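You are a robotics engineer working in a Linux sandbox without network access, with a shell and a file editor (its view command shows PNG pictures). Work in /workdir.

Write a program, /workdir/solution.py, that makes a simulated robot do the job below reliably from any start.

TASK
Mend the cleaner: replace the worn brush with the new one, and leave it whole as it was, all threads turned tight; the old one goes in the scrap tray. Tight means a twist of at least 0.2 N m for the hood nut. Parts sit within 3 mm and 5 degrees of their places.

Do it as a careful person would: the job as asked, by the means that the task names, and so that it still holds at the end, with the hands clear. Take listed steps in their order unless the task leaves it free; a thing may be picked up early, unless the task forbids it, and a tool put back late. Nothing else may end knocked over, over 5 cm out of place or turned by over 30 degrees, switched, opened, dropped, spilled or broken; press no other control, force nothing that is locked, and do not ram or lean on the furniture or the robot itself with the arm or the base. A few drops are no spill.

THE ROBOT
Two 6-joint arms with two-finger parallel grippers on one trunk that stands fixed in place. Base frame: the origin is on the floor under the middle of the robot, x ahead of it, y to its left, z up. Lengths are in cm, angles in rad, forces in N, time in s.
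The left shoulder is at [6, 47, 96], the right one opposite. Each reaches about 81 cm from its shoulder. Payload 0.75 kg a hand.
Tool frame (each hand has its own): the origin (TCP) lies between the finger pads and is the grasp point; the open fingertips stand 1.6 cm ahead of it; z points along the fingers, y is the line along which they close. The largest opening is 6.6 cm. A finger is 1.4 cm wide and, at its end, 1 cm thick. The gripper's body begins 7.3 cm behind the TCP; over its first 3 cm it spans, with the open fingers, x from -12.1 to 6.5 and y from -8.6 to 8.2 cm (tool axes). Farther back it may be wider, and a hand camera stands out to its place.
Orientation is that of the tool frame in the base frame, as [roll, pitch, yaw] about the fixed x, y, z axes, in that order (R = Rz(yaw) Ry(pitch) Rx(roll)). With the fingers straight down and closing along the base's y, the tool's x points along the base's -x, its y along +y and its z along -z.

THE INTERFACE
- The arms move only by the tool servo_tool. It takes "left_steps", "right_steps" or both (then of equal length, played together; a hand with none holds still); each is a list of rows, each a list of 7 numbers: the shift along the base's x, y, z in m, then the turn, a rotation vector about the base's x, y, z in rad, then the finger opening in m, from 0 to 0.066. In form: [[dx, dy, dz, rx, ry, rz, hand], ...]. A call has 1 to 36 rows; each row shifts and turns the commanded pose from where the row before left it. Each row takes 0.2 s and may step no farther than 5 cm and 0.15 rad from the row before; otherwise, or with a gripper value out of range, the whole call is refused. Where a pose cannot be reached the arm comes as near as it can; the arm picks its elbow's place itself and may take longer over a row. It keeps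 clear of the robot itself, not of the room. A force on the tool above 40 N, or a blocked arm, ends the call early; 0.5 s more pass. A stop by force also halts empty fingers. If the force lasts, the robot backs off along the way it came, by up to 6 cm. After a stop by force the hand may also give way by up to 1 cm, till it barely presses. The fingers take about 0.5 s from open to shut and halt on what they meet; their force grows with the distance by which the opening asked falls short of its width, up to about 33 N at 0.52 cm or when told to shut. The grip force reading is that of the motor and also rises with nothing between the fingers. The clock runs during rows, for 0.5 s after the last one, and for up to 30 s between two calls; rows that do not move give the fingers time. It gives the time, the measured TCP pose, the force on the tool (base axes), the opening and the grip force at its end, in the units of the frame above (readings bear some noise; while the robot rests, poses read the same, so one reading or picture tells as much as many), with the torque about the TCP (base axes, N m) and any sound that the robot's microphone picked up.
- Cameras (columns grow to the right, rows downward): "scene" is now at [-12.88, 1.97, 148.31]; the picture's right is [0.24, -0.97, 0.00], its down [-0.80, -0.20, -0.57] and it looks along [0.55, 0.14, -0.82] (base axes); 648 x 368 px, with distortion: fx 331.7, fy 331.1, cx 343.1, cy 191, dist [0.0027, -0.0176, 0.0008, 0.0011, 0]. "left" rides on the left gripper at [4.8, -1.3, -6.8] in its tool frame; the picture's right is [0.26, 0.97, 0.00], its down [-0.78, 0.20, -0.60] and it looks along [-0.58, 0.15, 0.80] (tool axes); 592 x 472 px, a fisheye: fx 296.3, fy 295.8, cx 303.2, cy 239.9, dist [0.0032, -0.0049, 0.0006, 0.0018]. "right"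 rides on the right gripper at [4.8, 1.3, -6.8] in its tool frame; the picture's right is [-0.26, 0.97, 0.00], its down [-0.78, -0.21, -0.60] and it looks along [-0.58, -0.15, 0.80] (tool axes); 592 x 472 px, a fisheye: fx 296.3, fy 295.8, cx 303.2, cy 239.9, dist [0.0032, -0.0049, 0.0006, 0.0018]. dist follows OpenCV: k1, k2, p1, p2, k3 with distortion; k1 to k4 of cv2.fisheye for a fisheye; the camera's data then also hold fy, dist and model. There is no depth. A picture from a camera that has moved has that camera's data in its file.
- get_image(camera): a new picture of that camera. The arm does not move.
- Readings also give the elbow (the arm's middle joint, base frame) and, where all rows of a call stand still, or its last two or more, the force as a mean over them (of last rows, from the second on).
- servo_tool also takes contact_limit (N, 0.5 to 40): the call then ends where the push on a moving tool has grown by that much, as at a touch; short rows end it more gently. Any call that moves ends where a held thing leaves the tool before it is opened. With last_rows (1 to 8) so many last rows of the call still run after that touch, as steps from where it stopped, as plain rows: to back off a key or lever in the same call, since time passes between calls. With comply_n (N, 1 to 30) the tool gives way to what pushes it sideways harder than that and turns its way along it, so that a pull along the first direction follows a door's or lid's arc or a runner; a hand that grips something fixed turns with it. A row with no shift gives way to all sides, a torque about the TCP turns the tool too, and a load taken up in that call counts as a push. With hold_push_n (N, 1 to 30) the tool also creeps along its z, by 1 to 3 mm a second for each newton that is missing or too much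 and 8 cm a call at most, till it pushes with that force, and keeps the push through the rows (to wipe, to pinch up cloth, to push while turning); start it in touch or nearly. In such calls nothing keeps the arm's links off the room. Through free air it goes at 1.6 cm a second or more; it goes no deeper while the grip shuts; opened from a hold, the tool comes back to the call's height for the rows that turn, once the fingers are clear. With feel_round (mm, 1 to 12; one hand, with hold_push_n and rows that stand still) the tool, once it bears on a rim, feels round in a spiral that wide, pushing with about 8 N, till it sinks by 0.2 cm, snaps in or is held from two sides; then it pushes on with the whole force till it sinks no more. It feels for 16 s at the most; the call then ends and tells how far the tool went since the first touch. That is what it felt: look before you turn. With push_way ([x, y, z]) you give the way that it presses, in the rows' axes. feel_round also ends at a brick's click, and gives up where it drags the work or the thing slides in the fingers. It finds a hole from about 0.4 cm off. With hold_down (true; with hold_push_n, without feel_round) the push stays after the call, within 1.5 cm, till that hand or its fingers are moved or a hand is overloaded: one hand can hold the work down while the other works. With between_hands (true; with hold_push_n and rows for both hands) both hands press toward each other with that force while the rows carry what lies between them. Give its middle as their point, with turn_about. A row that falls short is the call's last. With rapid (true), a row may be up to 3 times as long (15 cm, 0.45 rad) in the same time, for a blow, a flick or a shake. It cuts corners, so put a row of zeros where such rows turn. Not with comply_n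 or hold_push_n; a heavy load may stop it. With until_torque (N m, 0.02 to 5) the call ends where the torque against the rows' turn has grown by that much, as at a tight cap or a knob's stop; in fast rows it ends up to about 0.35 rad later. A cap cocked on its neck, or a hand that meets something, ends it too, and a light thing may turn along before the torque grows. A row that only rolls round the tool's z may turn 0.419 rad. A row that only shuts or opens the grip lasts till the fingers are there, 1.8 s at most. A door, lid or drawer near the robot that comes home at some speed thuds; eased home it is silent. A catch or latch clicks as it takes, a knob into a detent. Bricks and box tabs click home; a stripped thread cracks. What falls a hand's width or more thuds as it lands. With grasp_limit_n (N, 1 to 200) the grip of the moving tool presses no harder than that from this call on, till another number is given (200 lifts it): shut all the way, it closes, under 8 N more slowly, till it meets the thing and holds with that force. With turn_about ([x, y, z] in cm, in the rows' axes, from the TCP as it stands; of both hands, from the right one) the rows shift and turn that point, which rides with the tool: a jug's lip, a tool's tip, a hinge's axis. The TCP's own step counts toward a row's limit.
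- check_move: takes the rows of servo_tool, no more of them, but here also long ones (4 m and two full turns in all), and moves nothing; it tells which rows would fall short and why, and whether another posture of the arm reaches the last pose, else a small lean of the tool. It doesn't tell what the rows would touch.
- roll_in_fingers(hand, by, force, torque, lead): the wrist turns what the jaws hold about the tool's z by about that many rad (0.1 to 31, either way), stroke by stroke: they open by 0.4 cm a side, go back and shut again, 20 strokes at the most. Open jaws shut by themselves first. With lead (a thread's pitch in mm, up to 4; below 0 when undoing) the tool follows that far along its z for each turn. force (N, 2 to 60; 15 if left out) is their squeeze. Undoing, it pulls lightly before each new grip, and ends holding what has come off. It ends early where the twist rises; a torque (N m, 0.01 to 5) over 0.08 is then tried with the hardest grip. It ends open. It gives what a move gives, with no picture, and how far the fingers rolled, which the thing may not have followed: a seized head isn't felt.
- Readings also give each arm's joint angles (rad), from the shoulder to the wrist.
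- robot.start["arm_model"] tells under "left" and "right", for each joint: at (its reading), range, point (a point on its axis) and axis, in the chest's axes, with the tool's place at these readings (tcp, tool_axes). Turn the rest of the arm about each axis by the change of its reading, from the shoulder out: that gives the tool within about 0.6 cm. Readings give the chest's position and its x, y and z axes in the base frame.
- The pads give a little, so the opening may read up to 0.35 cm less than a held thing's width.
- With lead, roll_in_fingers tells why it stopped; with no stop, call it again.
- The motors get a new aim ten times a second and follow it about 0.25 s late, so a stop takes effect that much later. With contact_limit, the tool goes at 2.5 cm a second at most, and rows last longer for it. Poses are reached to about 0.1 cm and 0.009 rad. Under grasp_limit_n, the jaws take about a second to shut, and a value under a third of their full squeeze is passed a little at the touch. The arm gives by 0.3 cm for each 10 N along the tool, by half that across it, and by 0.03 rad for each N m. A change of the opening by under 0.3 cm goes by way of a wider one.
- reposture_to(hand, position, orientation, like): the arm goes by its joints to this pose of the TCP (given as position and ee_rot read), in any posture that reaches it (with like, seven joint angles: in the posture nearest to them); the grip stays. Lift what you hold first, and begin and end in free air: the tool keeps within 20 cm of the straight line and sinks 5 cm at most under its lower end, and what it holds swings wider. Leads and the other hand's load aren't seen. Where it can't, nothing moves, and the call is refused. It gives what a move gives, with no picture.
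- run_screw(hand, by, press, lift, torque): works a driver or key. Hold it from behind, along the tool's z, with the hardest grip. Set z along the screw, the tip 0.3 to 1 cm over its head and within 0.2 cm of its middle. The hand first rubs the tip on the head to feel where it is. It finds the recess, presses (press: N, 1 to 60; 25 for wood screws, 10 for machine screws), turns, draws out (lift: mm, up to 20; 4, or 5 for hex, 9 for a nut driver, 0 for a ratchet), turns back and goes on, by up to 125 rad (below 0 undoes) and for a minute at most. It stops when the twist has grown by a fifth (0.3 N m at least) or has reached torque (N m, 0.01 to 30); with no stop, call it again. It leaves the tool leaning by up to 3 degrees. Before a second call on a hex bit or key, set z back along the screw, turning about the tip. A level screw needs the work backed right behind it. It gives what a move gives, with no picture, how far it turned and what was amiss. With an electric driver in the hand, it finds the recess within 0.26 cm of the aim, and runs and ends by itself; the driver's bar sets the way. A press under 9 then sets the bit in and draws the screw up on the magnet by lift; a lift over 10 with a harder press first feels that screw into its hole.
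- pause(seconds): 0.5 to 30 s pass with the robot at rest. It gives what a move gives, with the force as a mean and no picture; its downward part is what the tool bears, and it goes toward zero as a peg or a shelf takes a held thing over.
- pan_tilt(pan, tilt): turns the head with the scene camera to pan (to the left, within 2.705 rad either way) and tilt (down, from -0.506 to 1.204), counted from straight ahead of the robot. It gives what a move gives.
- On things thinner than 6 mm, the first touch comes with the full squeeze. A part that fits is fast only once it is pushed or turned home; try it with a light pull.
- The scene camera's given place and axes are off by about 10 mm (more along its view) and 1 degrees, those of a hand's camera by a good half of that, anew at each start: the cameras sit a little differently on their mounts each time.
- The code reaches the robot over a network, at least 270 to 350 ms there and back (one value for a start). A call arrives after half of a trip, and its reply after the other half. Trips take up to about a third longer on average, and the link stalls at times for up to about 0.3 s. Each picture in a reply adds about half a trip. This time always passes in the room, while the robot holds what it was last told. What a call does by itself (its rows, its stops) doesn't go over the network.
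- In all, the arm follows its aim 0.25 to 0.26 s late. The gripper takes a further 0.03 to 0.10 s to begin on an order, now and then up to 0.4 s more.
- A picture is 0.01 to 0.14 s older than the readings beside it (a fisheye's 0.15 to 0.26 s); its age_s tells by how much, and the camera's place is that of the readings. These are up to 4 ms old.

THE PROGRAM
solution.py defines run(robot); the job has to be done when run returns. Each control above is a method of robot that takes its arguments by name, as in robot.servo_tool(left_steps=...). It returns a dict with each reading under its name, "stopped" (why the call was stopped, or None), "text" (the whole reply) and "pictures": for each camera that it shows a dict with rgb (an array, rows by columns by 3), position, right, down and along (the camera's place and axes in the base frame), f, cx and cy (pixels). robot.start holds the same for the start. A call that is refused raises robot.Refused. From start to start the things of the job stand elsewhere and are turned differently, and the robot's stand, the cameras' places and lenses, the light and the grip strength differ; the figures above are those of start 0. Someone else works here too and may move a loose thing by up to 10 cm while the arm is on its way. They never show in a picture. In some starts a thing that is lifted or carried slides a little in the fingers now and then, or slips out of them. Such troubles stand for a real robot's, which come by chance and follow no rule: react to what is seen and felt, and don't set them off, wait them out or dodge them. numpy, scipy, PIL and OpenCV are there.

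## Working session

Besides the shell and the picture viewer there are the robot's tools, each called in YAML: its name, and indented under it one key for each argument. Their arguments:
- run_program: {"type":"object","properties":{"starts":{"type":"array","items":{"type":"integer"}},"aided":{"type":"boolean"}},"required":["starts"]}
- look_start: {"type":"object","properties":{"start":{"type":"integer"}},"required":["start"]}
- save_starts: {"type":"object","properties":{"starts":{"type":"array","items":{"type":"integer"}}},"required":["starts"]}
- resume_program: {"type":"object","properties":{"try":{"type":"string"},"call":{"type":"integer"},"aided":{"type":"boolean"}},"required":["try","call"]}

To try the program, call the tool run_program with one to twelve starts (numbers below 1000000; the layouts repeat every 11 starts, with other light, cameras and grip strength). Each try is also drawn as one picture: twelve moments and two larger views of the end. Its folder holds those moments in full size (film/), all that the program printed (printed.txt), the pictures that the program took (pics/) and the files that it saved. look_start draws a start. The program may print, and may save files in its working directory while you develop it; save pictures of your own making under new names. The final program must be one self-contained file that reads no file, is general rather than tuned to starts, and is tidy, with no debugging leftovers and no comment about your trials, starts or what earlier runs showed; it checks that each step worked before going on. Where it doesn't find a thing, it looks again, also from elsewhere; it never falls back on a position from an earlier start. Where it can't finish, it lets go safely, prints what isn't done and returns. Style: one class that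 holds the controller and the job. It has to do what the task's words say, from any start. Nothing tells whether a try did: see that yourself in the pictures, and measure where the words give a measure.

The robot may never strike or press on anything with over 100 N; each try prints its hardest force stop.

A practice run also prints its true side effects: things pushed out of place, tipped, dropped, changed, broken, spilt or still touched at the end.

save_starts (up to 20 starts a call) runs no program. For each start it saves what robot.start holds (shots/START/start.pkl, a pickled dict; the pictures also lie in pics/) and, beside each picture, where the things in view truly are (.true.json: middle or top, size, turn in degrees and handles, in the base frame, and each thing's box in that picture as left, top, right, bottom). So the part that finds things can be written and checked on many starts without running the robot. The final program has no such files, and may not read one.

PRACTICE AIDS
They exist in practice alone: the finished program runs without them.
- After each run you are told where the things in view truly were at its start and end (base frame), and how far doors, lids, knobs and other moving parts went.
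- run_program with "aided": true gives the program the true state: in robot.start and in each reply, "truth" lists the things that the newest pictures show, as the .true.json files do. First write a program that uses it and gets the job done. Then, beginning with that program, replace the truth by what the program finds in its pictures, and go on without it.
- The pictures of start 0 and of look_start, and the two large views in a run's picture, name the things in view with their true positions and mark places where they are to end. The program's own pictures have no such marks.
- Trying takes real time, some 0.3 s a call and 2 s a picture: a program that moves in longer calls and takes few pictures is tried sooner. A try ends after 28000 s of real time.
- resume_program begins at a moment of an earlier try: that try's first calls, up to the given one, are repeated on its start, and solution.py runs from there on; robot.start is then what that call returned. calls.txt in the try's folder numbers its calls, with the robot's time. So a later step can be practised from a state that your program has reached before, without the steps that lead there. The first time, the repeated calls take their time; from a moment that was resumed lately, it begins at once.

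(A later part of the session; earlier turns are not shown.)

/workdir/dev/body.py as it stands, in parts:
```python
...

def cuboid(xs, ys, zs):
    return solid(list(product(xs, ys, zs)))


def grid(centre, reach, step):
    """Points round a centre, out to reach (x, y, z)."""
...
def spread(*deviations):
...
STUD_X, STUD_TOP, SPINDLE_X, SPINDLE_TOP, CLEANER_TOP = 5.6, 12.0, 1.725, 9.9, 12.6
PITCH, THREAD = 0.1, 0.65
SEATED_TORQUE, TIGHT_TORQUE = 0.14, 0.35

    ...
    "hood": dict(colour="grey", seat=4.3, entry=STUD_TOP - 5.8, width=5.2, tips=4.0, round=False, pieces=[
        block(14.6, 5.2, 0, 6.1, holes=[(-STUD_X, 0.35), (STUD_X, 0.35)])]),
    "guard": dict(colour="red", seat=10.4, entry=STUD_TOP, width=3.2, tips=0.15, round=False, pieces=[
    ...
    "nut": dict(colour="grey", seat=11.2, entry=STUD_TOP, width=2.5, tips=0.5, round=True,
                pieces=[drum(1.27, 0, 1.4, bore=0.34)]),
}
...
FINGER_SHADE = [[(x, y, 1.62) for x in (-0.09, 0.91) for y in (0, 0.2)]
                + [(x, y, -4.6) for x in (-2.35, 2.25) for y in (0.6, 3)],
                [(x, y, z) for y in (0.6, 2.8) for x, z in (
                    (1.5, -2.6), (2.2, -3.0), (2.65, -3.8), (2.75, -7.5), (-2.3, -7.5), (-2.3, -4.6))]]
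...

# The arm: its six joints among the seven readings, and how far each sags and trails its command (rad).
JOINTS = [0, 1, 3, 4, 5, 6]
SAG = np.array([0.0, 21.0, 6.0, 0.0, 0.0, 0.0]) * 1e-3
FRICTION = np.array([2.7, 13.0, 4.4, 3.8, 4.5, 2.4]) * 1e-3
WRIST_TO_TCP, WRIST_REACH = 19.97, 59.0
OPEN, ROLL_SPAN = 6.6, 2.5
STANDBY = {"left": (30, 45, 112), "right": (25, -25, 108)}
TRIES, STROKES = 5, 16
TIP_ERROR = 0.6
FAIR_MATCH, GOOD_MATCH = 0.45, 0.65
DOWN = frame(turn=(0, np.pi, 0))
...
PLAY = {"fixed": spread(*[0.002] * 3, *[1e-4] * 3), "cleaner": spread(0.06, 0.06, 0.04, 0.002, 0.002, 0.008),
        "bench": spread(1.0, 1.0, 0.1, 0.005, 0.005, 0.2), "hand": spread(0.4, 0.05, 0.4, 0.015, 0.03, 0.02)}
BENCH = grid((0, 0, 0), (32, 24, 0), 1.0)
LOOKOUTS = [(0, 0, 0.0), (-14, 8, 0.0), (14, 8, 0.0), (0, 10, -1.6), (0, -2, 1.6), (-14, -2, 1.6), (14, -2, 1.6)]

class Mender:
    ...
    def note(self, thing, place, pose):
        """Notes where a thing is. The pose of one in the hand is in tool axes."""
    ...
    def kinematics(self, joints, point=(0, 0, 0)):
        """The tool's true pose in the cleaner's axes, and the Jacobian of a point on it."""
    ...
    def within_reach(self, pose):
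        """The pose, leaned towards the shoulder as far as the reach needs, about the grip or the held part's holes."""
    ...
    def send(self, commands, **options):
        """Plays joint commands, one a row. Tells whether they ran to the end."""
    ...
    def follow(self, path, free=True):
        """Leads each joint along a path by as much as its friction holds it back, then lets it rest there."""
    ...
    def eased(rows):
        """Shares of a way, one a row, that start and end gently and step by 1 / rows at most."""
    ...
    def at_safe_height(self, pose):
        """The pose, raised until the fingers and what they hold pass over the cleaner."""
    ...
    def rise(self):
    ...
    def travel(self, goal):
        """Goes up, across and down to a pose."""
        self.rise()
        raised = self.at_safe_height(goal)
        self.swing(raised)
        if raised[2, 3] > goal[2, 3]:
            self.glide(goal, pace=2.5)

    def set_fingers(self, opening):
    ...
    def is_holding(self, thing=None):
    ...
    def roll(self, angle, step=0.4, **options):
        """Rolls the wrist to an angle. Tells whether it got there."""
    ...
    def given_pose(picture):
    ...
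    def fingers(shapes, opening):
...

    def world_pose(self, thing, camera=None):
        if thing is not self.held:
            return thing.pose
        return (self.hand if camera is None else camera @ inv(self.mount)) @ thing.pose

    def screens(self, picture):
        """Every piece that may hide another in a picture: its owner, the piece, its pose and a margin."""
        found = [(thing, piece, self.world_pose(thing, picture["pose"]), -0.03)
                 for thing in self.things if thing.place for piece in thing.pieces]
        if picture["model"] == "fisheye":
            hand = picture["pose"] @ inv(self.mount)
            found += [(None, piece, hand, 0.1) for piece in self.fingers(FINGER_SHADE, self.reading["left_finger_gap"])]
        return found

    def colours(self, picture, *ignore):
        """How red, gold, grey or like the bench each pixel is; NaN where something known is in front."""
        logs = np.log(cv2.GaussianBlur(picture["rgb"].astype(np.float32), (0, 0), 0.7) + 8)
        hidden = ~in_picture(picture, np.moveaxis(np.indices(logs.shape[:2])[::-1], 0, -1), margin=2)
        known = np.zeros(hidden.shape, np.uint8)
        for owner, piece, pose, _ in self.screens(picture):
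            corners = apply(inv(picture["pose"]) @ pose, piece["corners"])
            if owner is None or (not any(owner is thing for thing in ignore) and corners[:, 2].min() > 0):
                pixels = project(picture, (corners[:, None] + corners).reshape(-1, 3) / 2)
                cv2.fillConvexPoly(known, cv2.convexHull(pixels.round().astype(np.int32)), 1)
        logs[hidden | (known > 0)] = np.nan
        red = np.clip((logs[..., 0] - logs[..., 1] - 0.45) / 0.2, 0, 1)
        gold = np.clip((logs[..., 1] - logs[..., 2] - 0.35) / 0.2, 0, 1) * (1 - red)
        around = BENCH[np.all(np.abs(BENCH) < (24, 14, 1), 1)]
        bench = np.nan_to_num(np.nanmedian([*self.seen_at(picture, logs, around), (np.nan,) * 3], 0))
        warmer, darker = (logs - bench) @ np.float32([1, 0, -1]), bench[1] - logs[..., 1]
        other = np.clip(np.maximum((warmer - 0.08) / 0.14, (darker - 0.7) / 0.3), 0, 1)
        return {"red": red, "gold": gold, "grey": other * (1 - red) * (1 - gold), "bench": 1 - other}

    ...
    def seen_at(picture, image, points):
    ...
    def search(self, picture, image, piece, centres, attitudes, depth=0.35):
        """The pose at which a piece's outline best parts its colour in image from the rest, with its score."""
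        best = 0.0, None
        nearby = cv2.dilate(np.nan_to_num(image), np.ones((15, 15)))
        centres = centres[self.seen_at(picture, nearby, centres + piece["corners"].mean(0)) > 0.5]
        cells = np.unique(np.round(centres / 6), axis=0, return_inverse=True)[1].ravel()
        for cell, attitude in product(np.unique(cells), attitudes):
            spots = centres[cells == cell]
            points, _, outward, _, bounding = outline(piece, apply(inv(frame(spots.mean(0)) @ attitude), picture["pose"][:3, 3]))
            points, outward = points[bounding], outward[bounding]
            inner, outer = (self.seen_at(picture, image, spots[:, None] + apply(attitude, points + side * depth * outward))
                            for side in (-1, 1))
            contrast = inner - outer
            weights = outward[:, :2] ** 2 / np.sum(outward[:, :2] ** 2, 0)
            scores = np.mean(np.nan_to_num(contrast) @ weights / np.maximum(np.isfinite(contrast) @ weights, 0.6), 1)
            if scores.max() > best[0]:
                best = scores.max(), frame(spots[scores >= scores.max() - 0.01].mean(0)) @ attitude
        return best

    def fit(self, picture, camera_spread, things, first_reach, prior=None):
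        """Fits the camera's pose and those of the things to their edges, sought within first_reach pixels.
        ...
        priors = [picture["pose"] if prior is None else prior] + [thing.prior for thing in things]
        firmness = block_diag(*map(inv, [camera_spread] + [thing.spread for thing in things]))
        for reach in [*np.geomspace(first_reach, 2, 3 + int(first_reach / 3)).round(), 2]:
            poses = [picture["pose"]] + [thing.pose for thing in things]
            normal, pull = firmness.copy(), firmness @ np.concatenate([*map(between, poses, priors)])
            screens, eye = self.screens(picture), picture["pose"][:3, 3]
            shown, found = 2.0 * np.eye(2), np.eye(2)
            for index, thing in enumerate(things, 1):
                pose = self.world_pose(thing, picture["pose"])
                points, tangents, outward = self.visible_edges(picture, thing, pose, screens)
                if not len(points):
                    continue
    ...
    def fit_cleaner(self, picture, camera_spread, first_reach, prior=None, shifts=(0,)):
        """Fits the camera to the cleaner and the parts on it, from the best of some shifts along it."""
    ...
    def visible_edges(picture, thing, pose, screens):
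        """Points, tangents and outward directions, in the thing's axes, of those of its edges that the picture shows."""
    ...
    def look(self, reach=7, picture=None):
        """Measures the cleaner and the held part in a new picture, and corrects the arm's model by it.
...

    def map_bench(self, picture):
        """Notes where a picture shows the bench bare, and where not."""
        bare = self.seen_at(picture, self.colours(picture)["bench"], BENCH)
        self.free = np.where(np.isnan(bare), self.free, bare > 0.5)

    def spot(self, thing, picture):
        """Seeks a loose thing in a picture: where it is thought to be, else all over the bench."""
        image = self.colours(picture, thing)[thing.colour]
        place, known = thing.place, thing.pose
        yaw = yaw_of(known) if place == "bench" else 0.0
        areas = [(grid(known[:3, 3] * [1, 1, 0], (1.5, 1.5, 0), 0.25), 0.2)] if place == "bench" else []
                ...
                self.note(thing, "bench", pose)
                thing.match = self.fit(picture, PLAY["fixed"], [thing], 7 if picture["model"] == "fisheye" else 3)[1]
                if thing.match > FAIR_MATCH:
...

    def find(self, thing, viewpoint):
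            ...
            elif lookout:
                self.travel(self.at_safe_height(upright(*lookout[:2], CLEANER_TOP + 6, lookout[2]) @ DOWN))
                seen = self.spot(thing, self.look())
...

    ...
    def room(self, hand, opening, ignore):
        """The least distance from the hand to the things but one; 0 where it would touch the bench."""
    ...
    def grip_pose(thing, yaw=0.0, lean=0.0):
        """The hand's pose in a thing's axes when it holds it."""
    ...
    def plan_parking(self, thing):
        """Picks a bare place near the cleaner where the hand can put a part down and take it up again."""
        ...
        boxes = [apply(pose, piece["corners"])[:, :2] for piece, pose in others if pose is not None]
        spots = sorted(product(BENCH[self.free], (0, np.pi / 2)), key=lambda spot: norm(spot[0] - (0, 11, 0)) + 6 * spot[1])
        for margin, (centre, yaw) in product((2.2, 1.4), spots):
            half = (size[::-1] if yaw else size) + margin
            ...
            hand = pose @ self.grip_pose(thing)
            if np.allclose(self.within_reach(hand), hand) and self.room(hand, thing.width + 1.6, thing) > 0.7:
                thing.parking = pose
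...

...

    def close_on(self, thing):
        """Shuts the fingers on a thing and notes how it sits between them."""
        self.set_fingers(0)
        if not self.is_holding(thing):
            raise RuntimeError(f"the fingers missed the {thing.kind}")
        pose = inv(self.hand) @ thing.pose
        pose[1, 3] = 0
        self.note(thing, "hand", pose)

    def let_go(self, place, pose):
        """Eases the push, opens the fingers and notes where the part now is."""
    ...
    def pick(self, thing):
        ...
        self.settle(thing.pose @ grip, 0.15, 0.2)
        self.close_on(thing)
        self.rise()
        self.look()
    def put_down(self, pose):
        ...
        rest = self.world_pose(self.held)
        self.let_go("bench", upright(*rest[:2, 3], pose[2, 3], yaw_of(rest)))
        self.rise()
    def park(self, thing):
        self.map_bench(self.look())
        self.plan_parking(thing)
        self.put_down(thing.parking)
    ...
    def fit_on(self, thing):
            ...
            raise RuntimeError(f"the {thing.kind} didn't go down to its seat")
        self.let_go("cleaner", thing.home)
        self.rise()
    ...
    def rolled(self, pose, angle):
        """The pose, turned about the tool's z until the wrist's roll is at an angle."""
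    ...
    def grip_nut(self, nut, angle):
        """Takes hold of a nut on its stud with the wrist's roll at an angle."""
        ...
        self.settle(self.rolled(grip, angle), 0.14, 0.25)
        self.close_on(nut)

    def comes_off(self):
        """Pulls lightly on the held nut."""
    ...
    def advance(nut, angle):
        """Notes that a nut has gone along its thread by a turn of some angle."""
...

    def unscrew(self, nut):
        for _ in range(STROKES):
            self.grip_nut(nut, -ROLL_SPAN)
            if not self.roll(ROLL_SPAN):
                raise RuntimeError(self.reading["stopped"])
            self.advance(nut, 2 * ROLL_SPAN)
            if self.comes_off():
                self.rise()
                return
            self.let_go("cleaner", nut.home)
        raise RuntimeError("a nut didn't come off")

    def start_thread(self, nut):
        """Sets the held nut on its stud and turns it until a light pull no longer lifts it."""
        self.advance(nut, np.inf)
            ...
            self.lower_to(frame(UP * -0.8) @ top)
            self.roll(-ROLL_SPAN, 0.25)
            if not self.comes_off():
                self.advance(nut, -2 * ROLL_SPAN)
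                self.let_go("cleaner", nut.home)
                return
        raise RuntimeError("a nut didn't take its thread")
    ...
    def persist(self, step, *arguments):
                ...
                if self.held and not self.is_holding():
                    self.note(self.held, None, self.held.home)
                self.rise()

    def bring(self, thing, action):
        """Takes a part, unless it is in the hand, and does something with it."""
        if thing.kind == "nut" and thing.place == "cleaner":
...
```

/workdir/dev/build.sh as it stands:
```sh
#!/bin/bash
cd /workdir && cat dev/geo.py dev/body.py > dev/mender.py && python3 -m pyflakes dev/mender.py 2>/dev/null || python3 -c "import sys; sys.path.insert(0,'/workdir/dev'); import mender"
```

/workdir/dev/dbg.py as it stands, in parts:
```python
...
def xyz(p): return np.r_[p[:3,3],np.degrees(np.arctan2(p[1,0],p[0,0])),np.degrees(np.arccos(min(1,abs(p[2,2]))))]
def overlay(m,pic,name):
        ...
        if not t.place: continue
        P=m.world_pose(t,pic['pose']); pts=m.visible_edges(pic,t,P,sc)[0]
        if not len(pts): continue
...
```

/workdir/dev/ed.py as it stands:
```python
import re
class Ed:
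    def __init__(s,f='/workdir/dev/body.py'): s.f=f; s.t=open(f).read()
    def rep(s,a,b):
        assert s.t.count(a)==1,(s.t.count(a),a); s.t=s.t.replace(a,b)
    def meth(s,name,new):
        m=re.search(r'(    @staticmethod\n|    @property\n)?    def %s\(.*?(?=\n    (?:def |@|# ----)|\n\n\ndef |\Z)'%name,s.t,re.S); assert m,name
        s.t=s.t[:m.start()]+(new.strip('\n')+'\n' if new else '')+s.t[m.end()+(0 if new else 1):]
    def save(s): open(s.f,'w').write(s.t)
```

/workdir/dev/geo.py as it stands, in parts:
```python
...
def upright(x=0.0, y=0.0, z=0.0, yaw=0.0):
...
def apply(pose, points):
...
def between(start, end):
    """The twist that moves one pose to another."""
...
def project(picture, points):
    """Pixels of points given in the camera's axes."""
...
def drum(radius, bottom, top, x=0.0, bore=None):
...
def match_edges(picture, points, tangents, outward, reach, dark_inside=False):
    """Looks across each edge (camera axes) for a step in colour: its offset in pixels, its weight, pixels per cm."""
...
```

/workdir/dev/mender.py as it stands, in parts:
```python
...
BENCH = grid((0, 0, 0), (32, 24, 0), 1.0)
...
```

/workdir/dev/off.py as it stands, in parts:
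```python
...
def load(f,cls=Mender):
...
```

```bash
cd /workdir; cat > /tmp/c.py <<'E'
import sys,glob; sys.path.insert(0,'/workdir/dev')
from off import *
def show(m):
    xs=np.arange(-32,33); 
    for y in range(20,-9,-1):
        print('%3d'%y,''.join('#' if not m.free[np.argmin(norm(BENCH-(x,y,0),axis=1))] else '.' for x in xs))
m,p=load('runs/023_start2/ov/0226.pkl'); m.look(picture=p); m.map_bench(p); show(m)
for t in m.things: print(t.kind,t.place,xyz(t.pose),None if t.parking is None else xyz(t.parking))
hand=upright(0,11,0)@m.grip_pose(m.hood); print(np.allclose(m.within_reach(hand),hand),m.room(hand,6.8,m.hood))
E
python3 /tmp/c.py; dev/sl 023_start2 211 226
```

```text
 20 #################################################################
 19 ######...........................................................
 18 ######...........................................................
 17 ######...........................................................
 16 ######...........................................................
 15 ######...........................................................
 14 ######...........................................................
 13 ######.................###########...............................
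 12 ######...........................................................
 11 ######...........................................................
 10 ######...........................................................
  9 ######...........................................................
  8 ######...........................................................
  7 ######...........................................................
  6 ######......................................................#....
  5 ######........#.............................................#....
  4 ######.......#...#......##################.......................
  3 ######......#...###.....##################..................#....
  2 ######.....#...#####....##################..................#....
  1 ######......#.#######.#####################......................
  0 ######.....#.##############################......................
 -1 ######......###############################......................
 -2 ######.....##############################...........###....#.....
 -3 ######.....##############################........................
 -4 ######......#############################........................
 -5 ######......##########......##########...........................
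 -6 ######.......########............................................
 -7 ######........######........######...............................
 -8 ######.........#####.............................................
base fixed [0. 0. 0. 0. 0.] None
hood hand [   0.28    0.02    5.6  -179.81    0.32] [ 0. 11.  0.  0.  0.]
guard bench [-16.86  11.12   0.1    0.85   0.07] [-17.  11.   0.   0.   0.]
bridge cleaner [0.  0.  9.3 0.  0. ] [17. 11.  0.  0.  0.]
nut bench [11.05 16.02  0.    0.    0.  ] [11. 16.  0.  0.  0.]
nut bench [12.83  5.94  0.01 -0.    0.01] [13.  6.  0.  0.  0.]
brush cleaner [-1.73  0.    4.4   0.    0.  ] None
brush cleaner [1.73 0.   4.4  0.   0.  ] None
brush bench [ 8.79 -9.88  0.01  0.    0.01] None
tray bench [-14.84  -2.3   -0.01  49.34   0.04] None
True 2.3717068
[211 462.1] look m=0.50 hand [-16.76 11.03 16.29 -179.19 0.28] corr [0.02 0.05 -0.03] 0.1deg
[211 462.1] search 1.00 [-16.87 11.05 0. 0.56 0. ] 0.0s
[211 462.1] spot guard True m=0.97 [-16.86 11.12 0.1 0.85 0.07]
[211 462.1] == step 4
[211 462.1] > pick hood
[212 464.2] fingers 6.800000000000001 {} 6.59 0.0 [-16.81 11.04 16.29 -179.25 0.28]
[213 468.0] move 10 [0.35 0.03 16.2 -180. 1.29] err [-0.01 -0.1 -0.28] F [16.5 -12.6 1.4] gap 6.59
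[214 470.4] move 4 [0.35 0. 13.2 -180. 0. ] err [-0.04 -0.02 0.42] F [7.4 -5. 2.1] gap 6.59
[215 470.4] look m=0.80 hand [0.31 -0.04 13.6 179.84 0.46] corr [-0.01 -0.03 -0.03] 0.2deg
[216 473.5] move 3 [0.4 0.01 12.62 -179.88 0.02] err [-0.05 0.05 0.21] F [-1.3 1.2 0.3] gap 6.59
[217 475.9] move 4 [0.4 0.01 9.92 -179.88 0.02] err [-0.11 0.03 -0.05] F [2.2 -1.4 -0.3] gap 6.59
[218 475.9] TRUE brush hood [(-0.0, -0.0, 7.4, 0.0, 0)]
[218 477.7] fingers 0 {} 5.15 32.8 [0.29 0.04 9.87 -179.67 0.16]
[219 481.2] push 9 [0.3 0.02 20.15 -179.65 4.4 ] err [0.08 -0.01 -0.27] F [-0.4 0.1 -3.7] gap 5.15
[220 481.2] look m=0.50 hand [0.38 0.01 19.89 -179.62 4.18] corr [0. 0. 0.] 0.0deg held m=0.90 [0.28 0.02 5.6 ] [-0.14 -0.32 0.22] at [0.12 -0.38 14.3 0.18 4.08]
[221 481.2] look m=0.50 hand [0.38 0.01 19.89 -179.62 4.18] corr [0. 0. 0.] 0.0deg held m=0.90 [0.28 0.02 5.6 ] [-0.14 -0.31 0.22] at [0.13 -0.38 14.3 0.19 4.08]
[221 481.2] > plan_parking hood
[221 481.2] MISHAP there is no room on the bench for the hood
[222 495.9] push 3 [0.38 0.01 20.45 -179.62 4.75] err [-0.04 0.02 -0.22] F [-2.5 1.9 -4.4] gap 5.15
[223 495.9] look m=0.50 hand [0.33 0.02 20.23 -179.63 4.47] corr [0. 0. 0.] 0.0deg held m=0.90 [0.29 0.02 5.6 ] [-0.11 -0.34 0.2 ] at [0.07 -0.4 14.64 0.19 4.39]
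[223 495.9] > plan_parking hood
[223 495.9] MISHAP there is no room on the bench for the hood
[224 495.9] look m=0.50 hand [0.33 0.02 20.23 -179.63 4.47] corr [0. 0. 0.] 0.0deg held m=0.90 [0.28 0.02 5.6 ] [-0.13 -0.32 0.2 ] at [0.07 -0.4 14.64 0.19 4.37]
[224 495.9] > plan_parking hood
[224 495.9] MISHAP there is no room on the bench for the hood
[225 495.9] look m=0.50 hand [0.33 0.02 20.23 -179.63 4.47] corr [0. 0. 0.] 0.0deg held m=0.88 [0.28 0.02 5.6 ] [-0.1 -0.29 0.2 ] at [0.08 -0.4 14.64 0.2 4.4 ]
[225 495.9] > plan_parking hood
[225 495.9] MISHAP there is no room on the bench for the hood
[226 495.9] look m=0.50 hand [0.33 0.02 20.23 -179.63 4.47] corr [0. 0. 0.] 0.0deg held m=0.88 [0.28 0.02 5.6 ] [-0.11 -0.3 0.19] at [0.07 -0.4 14.64 0.2 4.39]
[226 495.9] > plan_parking hood
[226 495.9] MISHAP there is no room on the bench for the hood
[226 495.9] Traceback (most recent call last):
```

```bash
cd /workdir
cd dev; python3 - <<'E'
from ed import Ed
e=Ed()
e.rep("pieces=[drum(1.27, 0, 1.4, bore=0.34)]),","pieces=[drum(1.26, 0.4, 1.4, bore=0.36), drum(0.65, 0, 0.4)]),")
e.rep("holes=[(-STUD_X, 0.35), (STUD_X, 0.35)])]),","holes=[(-STUD_X, 0.35), (STUD_X, 0.35), (0, 0.7)])]),")
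e.rep("FRICTION = np.array([2.7, 13.0, 4.4, 3.8, 4.5, 2.4]) * 1e-3\n","FRICTION = np.array([2.7, 13.0, 4.4, 3.8, 4.5, 2.4]) * 1e-3\nGIVE = np.array([10.0, 7.0, 5.5, 55.0, 18.0, 100.0]) * 1e-5\n")
e.rep("# The arm: its six joints among the seven readings, and how far each sags and trails its command (rad).","# The arm: its six joints among the seven readings; how far each sags, trails its command and gives for 1 N cm (rad).")
e.rep("LOOKOUTS = [(0, 0, 0.0), (-14, 8, 0.0), (14, 8, 0.0), (0, 10, -1.6), (0, -2, 1.6), (-14, -2, 1.6), (14, -2, 1.6)]",
      "# Places from which to look over the bench: x, y and the wrist's roll.\nLOOKOUTS = [(4, 2, 1.0), (-12, 8, 1.0), (18, 8, 1.0), (0, 6, -0.8), (0, 0, 2.4), (-14, 0, 2.4), (14, 2, 2.4), (-4, 2, -2.2)]")
e.rep("self.travel(self.at_safe_height(upright(*lookout[:2], CLEANER_TOP + 6, lookout[2]) @ DOWN))","self.travel(self.rolled(self.at_safe_height(upright(*lookout[:2], CLEANER_TOP + 6) @ DOWN), lookout[2]))")
e.meth('world_pose','''
    def hand_in(self, picture):
        return picture["pose"] @ inv(self.mount) if picture and picture["model"] == "fisheye" else self.hand

    def world_pose(self, thing, picture=None):
        return self.hand_in(picture) @ thing.pose if thing is self.held else thing.pose
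''')
e.rep('self.world_pose(thing, picture["pose"]), -0.03)','self.world_pose(thing, picture), -0.03)')
e.rep('''            hand = picture["pose"] @ inv(self.mount)
            found += [(None, piece, hand, 0.1) for piece in self.fingers(FINGER_SHADE, self.reading["left_finger_gap"])]''',
'''            fingers = self.fingers(FINGER_SHADE, self.reading["left_finger_gap"])
            found += [(None, piece, self.hand_in(picture), 0.1) for piece in fingers]''')
e.rep('pose = self.world_pose(thing, picture["pose"])','pose = self.world_pose(thing, picture)')
e.rep('''                pixels = project(picture, (corners[:, None] + corners).reshape(-1, 3) / 2)''','''                pixels = project(picture, np.linspace(corners[:, None], corners, 5).reshape(-1, 3))''')
e.rep('''        around = BENCH[np.all(np.abs(BENCH) < (24, 14, 1), 1)]
        bench = np.nan_to_num(np.nanmedian([*self.seen_at(picture, logs, around), (np.nan,) * 3], 0))
''','''        around = self.seen_at(picture, logs, BENCH[np.all(np.abs(BENCH) < (24, 16, 1), 1)])
        around = np.vstack([around[np.isfinite(around[:, 0])], np.log([100, 130, 150])])
        warmth = around[:, 0] - around[:, 2]
        bench = np.median(around[warmth <= np.quantile(warmth, 0.2) + 0.1], 0).astype(np.float32)
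''')
e.rep('''        nearby = cv2.dilate(np.nan_to_num(image), np.ones((15, 15)))
        centres = centres[self.seen_at(picture, nearby, centres + piece["corners"].mean(0)) > 0.5]
''','''        nearby = cv2.dilate(np.nan_to_num(image), np.ones((15, 15)))
        probes = grid(piece["corners"].mean(0), (1, 1, 0), 1) * [*[np.ptp(piece["corners"], 0)[:2].min() / 3] * 2, 1]
        centres = centres[np.any(self.seen_at(picture, nearby, centres[:, None] + probes) > 0.5, 1)]
''')
e.meth('map_bench','''
    def map_bench(self, picture):
        """Notes where a picture shows the bench bare, and where not."""
        image = self.colours(picture)["bench"]
        if picture["model"] == "fisheye":
            image = 0 * image + cv2.dilate(np.nan_to_num(image), np.ones((11, 11)))
        bare = self.seen_at(picture, image, BENCH)
        self.free = np.where(np.isnan(bare), self.free, bare > 0.5)
''')
e.rep('''        image = self.colours(picture, thing)[thing.colour]
        place, known = thing.place, thing.pose
''','''        place, known, reach = thing.place, thing.pose, 7 if picture["model"] == "fisheye" else 3
        if place == "bench":
            self.note(thing, place, known)
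            thing.match = self.fit(picture, PLAY["fixed"], [thing], reach)[1]
            if thing.match > SURE_MATCH:
                return True
        image = self.colours(picture, thing)[thing.colour]
''')
e.rep('''[thing], 7 if picture["model"] == "fisheye" else 3)[1]''','''[thing], reach)[1]''')
e.rep("FAIR_MATCH, GOOD_MATCH = 0.45, 0.65","FAIR_MATCH, GOOD_MATCH, SURE_MATCH = 0.45, 0.65, 0.75")
e.rep('''        spots = sorted(product(BENCH[self.free], (0, np.pi / 2)), key=lambda spot: norm(spot[0] - (0, 11, 0)) + 6 * spot[1])''',
'''        spots = sorted(product(BENCH[self.free], (0, np.pi / 2)),
                       key=lambda spot: norm(spot[0] - (0, 11, 0)) + 6 * spot[1] + 3 * max(0, 2 - spot[0][1]))''')
e.rep('''            if np.allclose(self.within_reach(hand), hand) and self.room''','''            if norm(between(hand, self.within_reach(hand))[3:]) < 0.06 and self.room''')
e.meth('close_on','''
    def close_on(self, thing):
        """Shuts the fingers on a thing and tells how it sits between them."""
        self.set_fingers(0)
        if not self.is_holding(thing):
            raise RuntimeError(f"the fingers missed the {thing.kind}")
        pose = inv(self.hand) @ thing.pose
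        pose[1, 3] = 0
        return pose
''')
e.meth('let_go','''
    def let_go(self, thing, place, pose):
        """Eases the push, opens the fingers and notes where the part now is."""
        self.send([self.joints] * 2)
        self.set_fingers(thing.width + 1.6)
        self.note(thing, place, pose)
''')
e.rep('''        self.close_on(thing)
        self.rise()''','''        self.note(thing, "hand", self.close_on(thing))
        self.rise()''')
e.rep('self.let_go("bench", upright','self.let_go(self.held, "bench", upright')
e.rep('self.let_go("cleaner", thing.home)','self.let_go(thing, "cleaner", thing.home)')
e.rep('''        self.close_on(nut)
''','''        return self.close_on(nut)
''')
e.meth('comes_off','''
    def comes_off(self, nut, grip):
        """Pulls lightly on the gripped nut. One that follows is then in the hand."""
        start, jacobian = self.kinematics(self.joints)
        self.follow(self.joints + np.outer(self.eased(2), PULL * GIVE * jacobian[2]), free=False)
        if self.hand[2, 3] - start[2, 3] > 0.7 and self.is_holding(nut):
            self.note(nut, "hand", grip)
        return nut is self.held
''')
e.rep("SEATED_TORQUE, TIGHT_TORQUE = 0.14, 0.35","PULL, SEATED_TORQUE, TIGHT_TORQUE = 4.5, 0.14, 0.35")
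e.meth('unscrew','''
    def unscrew(self, nut):
        for _ in range(STROKES):
            grip = self.grip_nut(nut, -ROLL_SPAN)
            if not self.roll(ROLL_SPAN):
                raise RuntimeError(self.reading["stopped"])
            self.advance(nut, 2 * ROLL_SPAN)
            if nut.home[2, 3] > nut.seat + THREAD - PITCH and self.comes_off(nut, grip):
                self.rise()
                self.look()
                return
            self.let_go(nut, "cleaner", nut.home)
        raise RuntimeError("a nut didn't come off")
''')
e.rep('''            self.roll(-ROLL_SPAN, 0.25)
            if not self.comes_off():
                self.advance(nut, -2 * ROLL_SPAN)
                self.let_go("cleaner", nut.home)
''','''            grip = nut.pose
            self.note(nut, "cleaner", nut.home)
            self.roll(-ROLL_SPAN, 0.25)
            if not self.comes_off(nut, grip):
                self.advance(nut, -2 * ROLL_SPAN)
                self.let_go(nut, "cleaner", nut.home)
''')
e.rep('''            self.let_go("cleaner", nut.home)
            if tight''','''            self.let_go(nut, "cleaner", nut.home)
            if tight''')
e.rep('''                    self.note(self.held, None, self.held.home)
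                self.rise()''','''                    self.note(self.held, None, self.held.home)
                if not self.held:
                    self.send([self.joints] * 2)
                    self.set_fingers(max(self.opening, self.reading["left_finger_gap"] + 1.6 * (self.opening == 0)))
                self.rise()''')
e.rep('''        self.map_bench(self.look())
        self.plan_parking(thing)''','''        self.plan_parking(thing)''')
e.rep('''        self.note(thing, "hand", self.close_on(thing))
        self.rise()
        self.look()''','''        self.note(thing, "hand", self.close_on(thing))
        self.rise()
        self.map_bench(self.look())''')
e.rep('''                self.rise()
                self.look()
                return
            self.let_go(nut''','''                self.rise()
                self.map_bench(self.look())
                return
            self.let_go(nut''')
e.save()
d=Ed('/workdir/dev/dbg.py'); d.rep("P=m.world_pose(t,pic['pose'])","P=m.world_pose(t,pic)"); d.save()
E
./build.sh; grep -n "pieces\[0\]\|pieces\[-1\]" body.py
cat > /tmp/c.py <<'E'
import sys,glob,time; sys.path.insert(0,'/workdir/dev')
from off import *
def groups(m,p,t):
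    pose=m.world_pose(t,p); pts,tan,out=m.visible_edges(p,t,pose,m.screens(p)); v=inv(p['pose'])@pose
    if not len(pts): return {}
    o,w,s=match_edges(p,apply(v,pts),tan@v[:3,:3].T,out@v[:3,:3].T,4); r=np.hypot(pts[:,0],pts[:,1])
    keys=np.c_[r.round(1) if t.round else np.where(r<1,r,9).round(1),np.where(abs(tan[:,2])>.9,-1,pts[:,2].round(1))]
    return {tuple(k):(o/s)[np.all(keys==k,1)&(w>.2)] for k in np.unique(keys,axis=0)}
acc={}
for f in sorted(glob.glob('runs/023_start[08]/ov/*.pkl')):
    n=int(f[-8:-4])
    if n<210 or n>312: continue
    m,p=load(f)
    if p['model']!='fisheye': continue
    m.look(picture=p)
    for t in m.things:
        if t.place and ('brush' in t.kind or t.kind=='hood') and norm(m.world_pose(t,p)[:3,3]-p['pose'][:3,3])<18:
            if t.place=='bench': m.fit(p,PLAY['fixed'],[t],5)
            for k,v in groups(m,p,t).items(): acc.setdefault((t.kind,t.place,*map(float,k)),[]).extend(v)
for k,v in sorted(acc.items()):
    if len(v)>8: print(k,len(v),'%.3f %.3f'%(np.median(v),np.std(v)))
E
cd ..; python3 /tmp/c.py
```

```text
289:            lowest = min(lowest, apply(pose @ self.held.pose, self.held.pieces[0]["corners"])[:, 2].min())
566:            score, pose = self.search(picture, red, self.guard.pieces[0], centres.reshape(-1, 3),
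584:        score, pose = self.search(picture, self.colours(picture, *self.things)["red"], self.guard.pieces[0],
631:            score, pose = self.search(picture, image, thing.pieces[0], centres, [upright(yaw=yaw) for yaw in yaws])
707:        size = thing.pieces[0]["corners"].max(0)[:2]
708:        others = [(other.pieces[0], other.parking if other.place in ("cleaner", "hand") else other.pose)
751:        top = thing.pieces[-1]["corners"][:, 2].max()
('brush', 'bench', 0.4, 4.6) 12 0.006 0.050
('brush', 'bench', 0.8, 4.6) 11 0.015 0.015
('brush', 'bench', 1.5, -1.0) 17 -0.004 0.055
('brush', 'bench', 1.5, 0.0) 19 0.014 0.041
('brush', 'bench', 1.5, 3.0) 29 0.003 0.026
('brush', 'cleaner', 0.4, 4.6) 27 0.000 0.014
('brush', 'cleaner', 0.8, -1.0) 30 0.003 0.019
('brush', 'cleaner', 0.8, 3.0) 24 -0.028 0.054
('brush', 'cleaner', 0.8, 4.6) 25 0.021 0.031
('brush', 'cleaner', 1.5, -1.0) 77 0.010 0.056
('brush', 'cleaner', 1.5, 0.0) 80 -0.014 0.071
('brush', 'cleaner', 1.5, 3.0) 147 0.001 0.045
('brush', 'hand', 0.4, 4.6) 81 -0.001 0.029
('brush', 'hand', 0.8, 3.0) 21 -0.005 0.010
('brush', 'hand', 0.8, 4.6) 60 0.002 0.016
('brush', 'hand', 1.5, -1.0) 77 0.005 0.055
('brush', 'hand', 1.5, 0.0) 70 0.000 0.041
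('brush', 'hand', 1.5, 3.0) 84 -0.008 0.027
('hood', 'cleaner', 0.7, 6.1) 24 0.012 0.054
('hood', 'cleaner', 9.0, 6.1) 166 -0.001 0.022
('hood', 'hand', 0.7, 6.1) 67 -0.022 0.052
('hood', 'hand', 9.0, 6.1) 483 -0.001 0.025
('worn brush', 'bench', 0.4, 4.6) 12 -0.003 0.047
('worn brush', 'bench', 0.8, 4.6) 9 0.004 0.032
('worn brush', 'bench', 1.4, 3.0) 21 0.001 0.024
('worn brush', 'cleaner', 0.4, 4.6) 19 -0.000 0.024
('worn brush', 'cleaner', 0.8, -1.0) 12 -0.020 0.044
('worn brush', 'cleaner', 0.8, 3.0) 10 0.009 0.008
('worn brush', 'cleaner', 0.8, 4.6) 21 0.009 0.038
('worn brush', 'cleaner', 1.4, -1.0) 24 0.025 0.055
('worn brush', 'cleaner', 1.4, 0.0) 20 -0.015 0.020
('worn brush', 'cleaner', 1.4, 3.0) 46 0.005 0.040
('worn brush', 'hand', 0.4, 4.6) 240 0.004 0.045
('worn brush', 'hand', 0.7, 4.6) 20 -0.014 0.032
('worn brush', 'hand', 0.8, -1.0) 30 0.027 0.016
('worn brush', 'hand', 0.8, 3.0) 60 -0.003 0.026
('worn brush', 'hand', 0.8, 4.6) 162 0.008 0.029
('worn brush', 'hand', 1.4, -1.0) 220 -0.001 0.055
('worn brush', 'hand', 1.4, 0.0) 219 0.000 0.023
('worn brush', 'hand', 1.4, 3.0) 239 0.003 0.033
```

```bash
cd /workdir/dev; python3 - <<'E'
from ed import Ed
e=Ed()
e.rep('''apply(pose @ self.held.pose, self.held.pieces[0]["corners"])''','''apply(pose @ self.held.pose, corners_of(self.held))''')
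e.rep('''size = thing.pieces[0]["corners"].max(0)[:2]''','''size = corners_of(thing).max(0)[:2]''')
e.rep('''top = thing.pieces[-1]["corners"][:, 2].max()''','''top = corners_of(thing)[:, 2].max()''')
e.save()
g=Ed('/workdir/dev/geo.py')
g.rep('''def cuboid(xs, ys, zs):''','''def corners_of(thing):
    return np.vstack([piece["corners"] for piece in thing.pieces])


def cuboid(xs, ys, zs):''')
g.save()
E
./build.sh; cd ..; cat > /tmp/c.py <<'E'
import sys,glob,time; sys.path.insert(0,'/workdir/dev')
from off import *
for f,k in(('0/ov/0224','hood'),('0/ov/0320','hood'),('8/ov/0271','tray'),('8/ov/0274','tray'),('8/ov/0280','tray'),('7/ov/0021','new_brush'),('2/ov/0021','new_brush'),('8/ov/0021','new_brush')):
    for place in('bench',None):
        m,p=load('runs/023_start'+f+'.pkl'); t=getattr(m,k)
        if p['model']=='fisheye': m.look(picture=p)
        else: m.fit_cleaner(p, spread(1.2, 1.2, 1.2, 0.015, 0.015, 0.015), 3, m.stand @ m.given_pose(p))
        if place is None: t.place=None
        t0=time.time(); r=m.spot(t,p); print(f,k,place,r,getattr(t,'match',0),xyz(t.pose),'%.1f'%(time.time()-t0))
m,p=load('runs/023_start2/ov/0226.pkl'); m.look(picture=p); m.map_bench(p); m.plan_parking(m.hood); print(xyz(m.hood.parking))
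E
python3 /tmp/c.py
```

```text
0/ov/0224 hood bench True 0.8668641754239969 [ 0.01 10.83  0.06  0.21  0.08] 0.1
0/ov/0224 hood None True 0.8668637567211533 [ 0.01 10.83  0.06  0.21  0.08] 7.0
0/ov/0320 hood bench True 0.9159337914097097 [-0.   10.8   0.02  0.28  0.06] 0.1
0/ov/0320 hood None True 0.9159313629979411 [-0.   10.8   0.01  0.28  0.04] 7.0
8/ov/0271 tray bench True 0.9275687584054865 [-7.99 -9.23  0.06 64.73  0.01] 0.2
8/ov/0271 tray None True 0.9275687139638998 [-7.99 -9.23  0.06 64.73  0.01] 1.0
8/ov/0274 tray bench True 0.7458455915267799 [-8.1  -9.17 -0.03 64.19  0.08] 0.1
8/ov/0274 tray None True 0.6940759398865886 [-8.04 -9.08 -0.02 65.75  0.08] 1.7
8/ov/0280 tray bench True 0.8280594224125228 [-7.9  -9.24 -0.16 64.77  0.19] 0.1
8/ov/0280 tray None True 0.9485053704332802 [ -7.91  -9.19   0.04 -25.26   0.01] 1.5
7/ov/0021 new_brush bench False 0 [0.  0.  4.4 0.  0. ] 0.1
7/ov/0021 new_brush None False 0 [0.  0.  4.4 0.  0. ] 0.1
2/ov/0021 new_brush bench True 0.8498591625237073 [ 8.81 -9.87  0.01 -0.    0.01] 0.2
2/ov/0021 new_brush None True 0.8498591625237073 [ 8.81 -9.87  0.01 -0.    0.01] 0.2
8/ov/0021 new_brush bench False 0 [0.  0.  4.4 0.  0. ] 0.1
8/ov/0021 new_brush None False 0 [0.  0.  4.4 0.  0. ] 0.1Traceback (most recent call last):
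  File "<stdin>", line 8, in <module>
  File "/workdir/dev/ed.py", line 5, in rep
    assert s.t.count(a)==1,(s.t.count(a),a); s.t=s.t.replace(a,b)
           ^^^^^^^^^^^^^^^
AssertionError: (0, 'def cuboid(xs, ys, zs):')
Traceback (most recent call last):
  File "/tmp/c.py", line 10, in <module>
    m,p=load('runs/023_start2/ov/0226.pkl'); m.look(picture=p); m.map_bench(p); m.plan_parking(m.hood); print(xyz(m.hood.parking))
                                                                                ~~~~~~~~~~~~~~^^^^^^^^
  File "/workdir/dev/mender.py", line 889, in plan_parking
    size = corners_of(thing).max(0)[:2]
           ^^^^^^^^^^
NameError: name 'corners_of' is not defined
```

```bash
cd /workdir/dev; python3 - <<'E'
from ed import Ed
g=Ed()
g.rep('''def cuboid(xs, ys, zs):''','''def corners_of(thing):
    return np.vstack([piece["corners"] for piece in thing.pieces])


def cuboid(xs, ys, zs):''')
g.save()
E
./build.sh; cd ..; cat > /tmp/c.py <<'E'
import sys,glob,time; sys.path.insert(0,'/workdir/dev')
from off import *
m,p=load('runs/023_start2/ov/0226.pkl'); m.look(picture=p); m.map_bench(p); m.plan_parking(m.hood); print(xyz(m.hood.parking))
rows=[]
for s,xy in((7,(6.2,13.2)),(8,(-11.4,8.3)),(2,(8.8,-9.9)),(0,(14.5,13.9))):
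    m,p=load(f'runs/023_start{s}/ov/0021.pkl'); m.fit_cleaner(p, spread(1.2, 1.2, 1.2, 0.015, 0.015, 0.015), 3, m.stand @ m.given_pose(p))
    c=m.colours(p); u=project(p,apply(inv(p['pose']),[*xy,2])).astype(int); sl=np.s_[u[1]-16:u[1]+16,u[0]-16:u[0]+16]
    ims=[p['rgb'][sl][...,::-1]]+[np.repeat((np.nan_to_num(c[k][sl],nan=.5)*255).astype(np.uint8)[...,None],3,2) for k in('gold','red','grey')]
    rows.append(cv2.resize(np.hstack(ims),None,fx=6,fy=6,interpolation=cv2.INTER_NEAREST))
    print(p['rgb'][u[1]-1:u[1]+6,u[0]].tolist())
cv2.imwrite('/tmp/m.png',np.vstack(rows))
E
python3 /tmp/c.py
```

```text
[ 0. 17.  0.  0.  0.]
[[102, 88, 41], [153, 138, 75], [157, 147, 79], [105, 99, 37], [105, 101, 44], [102, 98, 44], [88, 86, 41]]
[[29, 19, 8], [52, 33, 6], [118, 90, 46], [134, 103, 51], [121, 96, 46], [89, 71, 28], [81, 68, 31]]
[[79, 55, 16], [141, 108, 51], [168, 131, 65], [128, 92, 28], [129, 95, 35], [128, 96, 42], [120, 91, 45]]
[[29, 20, 3], [54, 36, 0], [147, 121, 62], [136, 111, 44], [103, 85, 22], [102, 88, 32], [92, 79, 28]]
```

View /tmp/m.png

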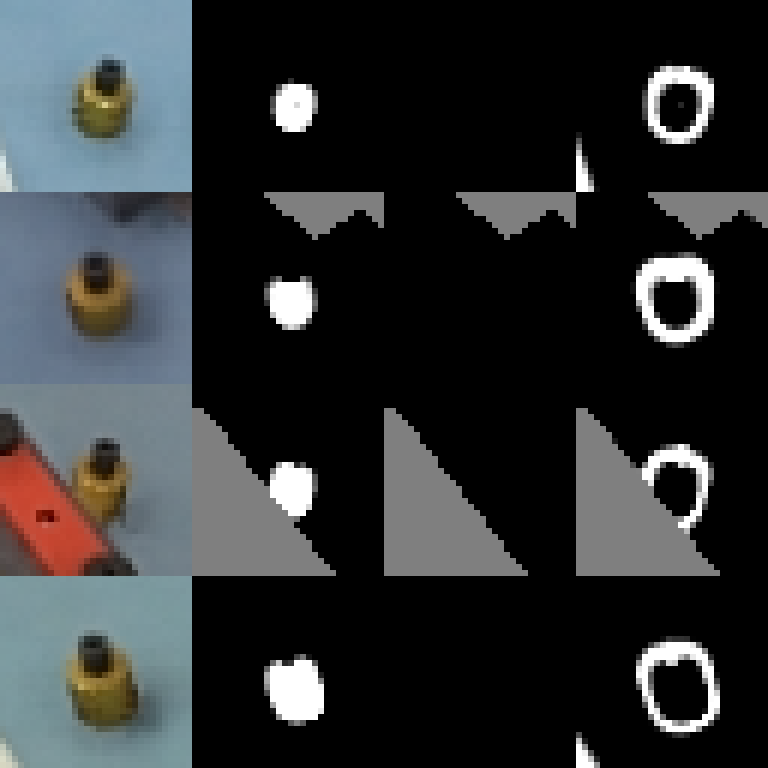

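```bash
cd /workdir; cat > /tmp/c.py <<'E'
import sys,glob,time; sys.path.insert(0,'/workdir/dev')
from off import *
out=[]
for f in('2/ov/0226','0/ov/0215','8/ov/0248'):
    m,p=load('runs/023_start'+f+'.pkl'); m.look(picture=p); c=m.colours(p)
    out.append(np.vstack([p['rgb'][...,::-1],np.repeat((np.nan_to_num(c['bench'],nan=.5)*255).astype(np.uint8)[...,None],3,2)]))
cv2.imwrite('/tmp/m.png',np.hstack(out))
E
python3 /tmp/c.py
```

```text
(no output)
```

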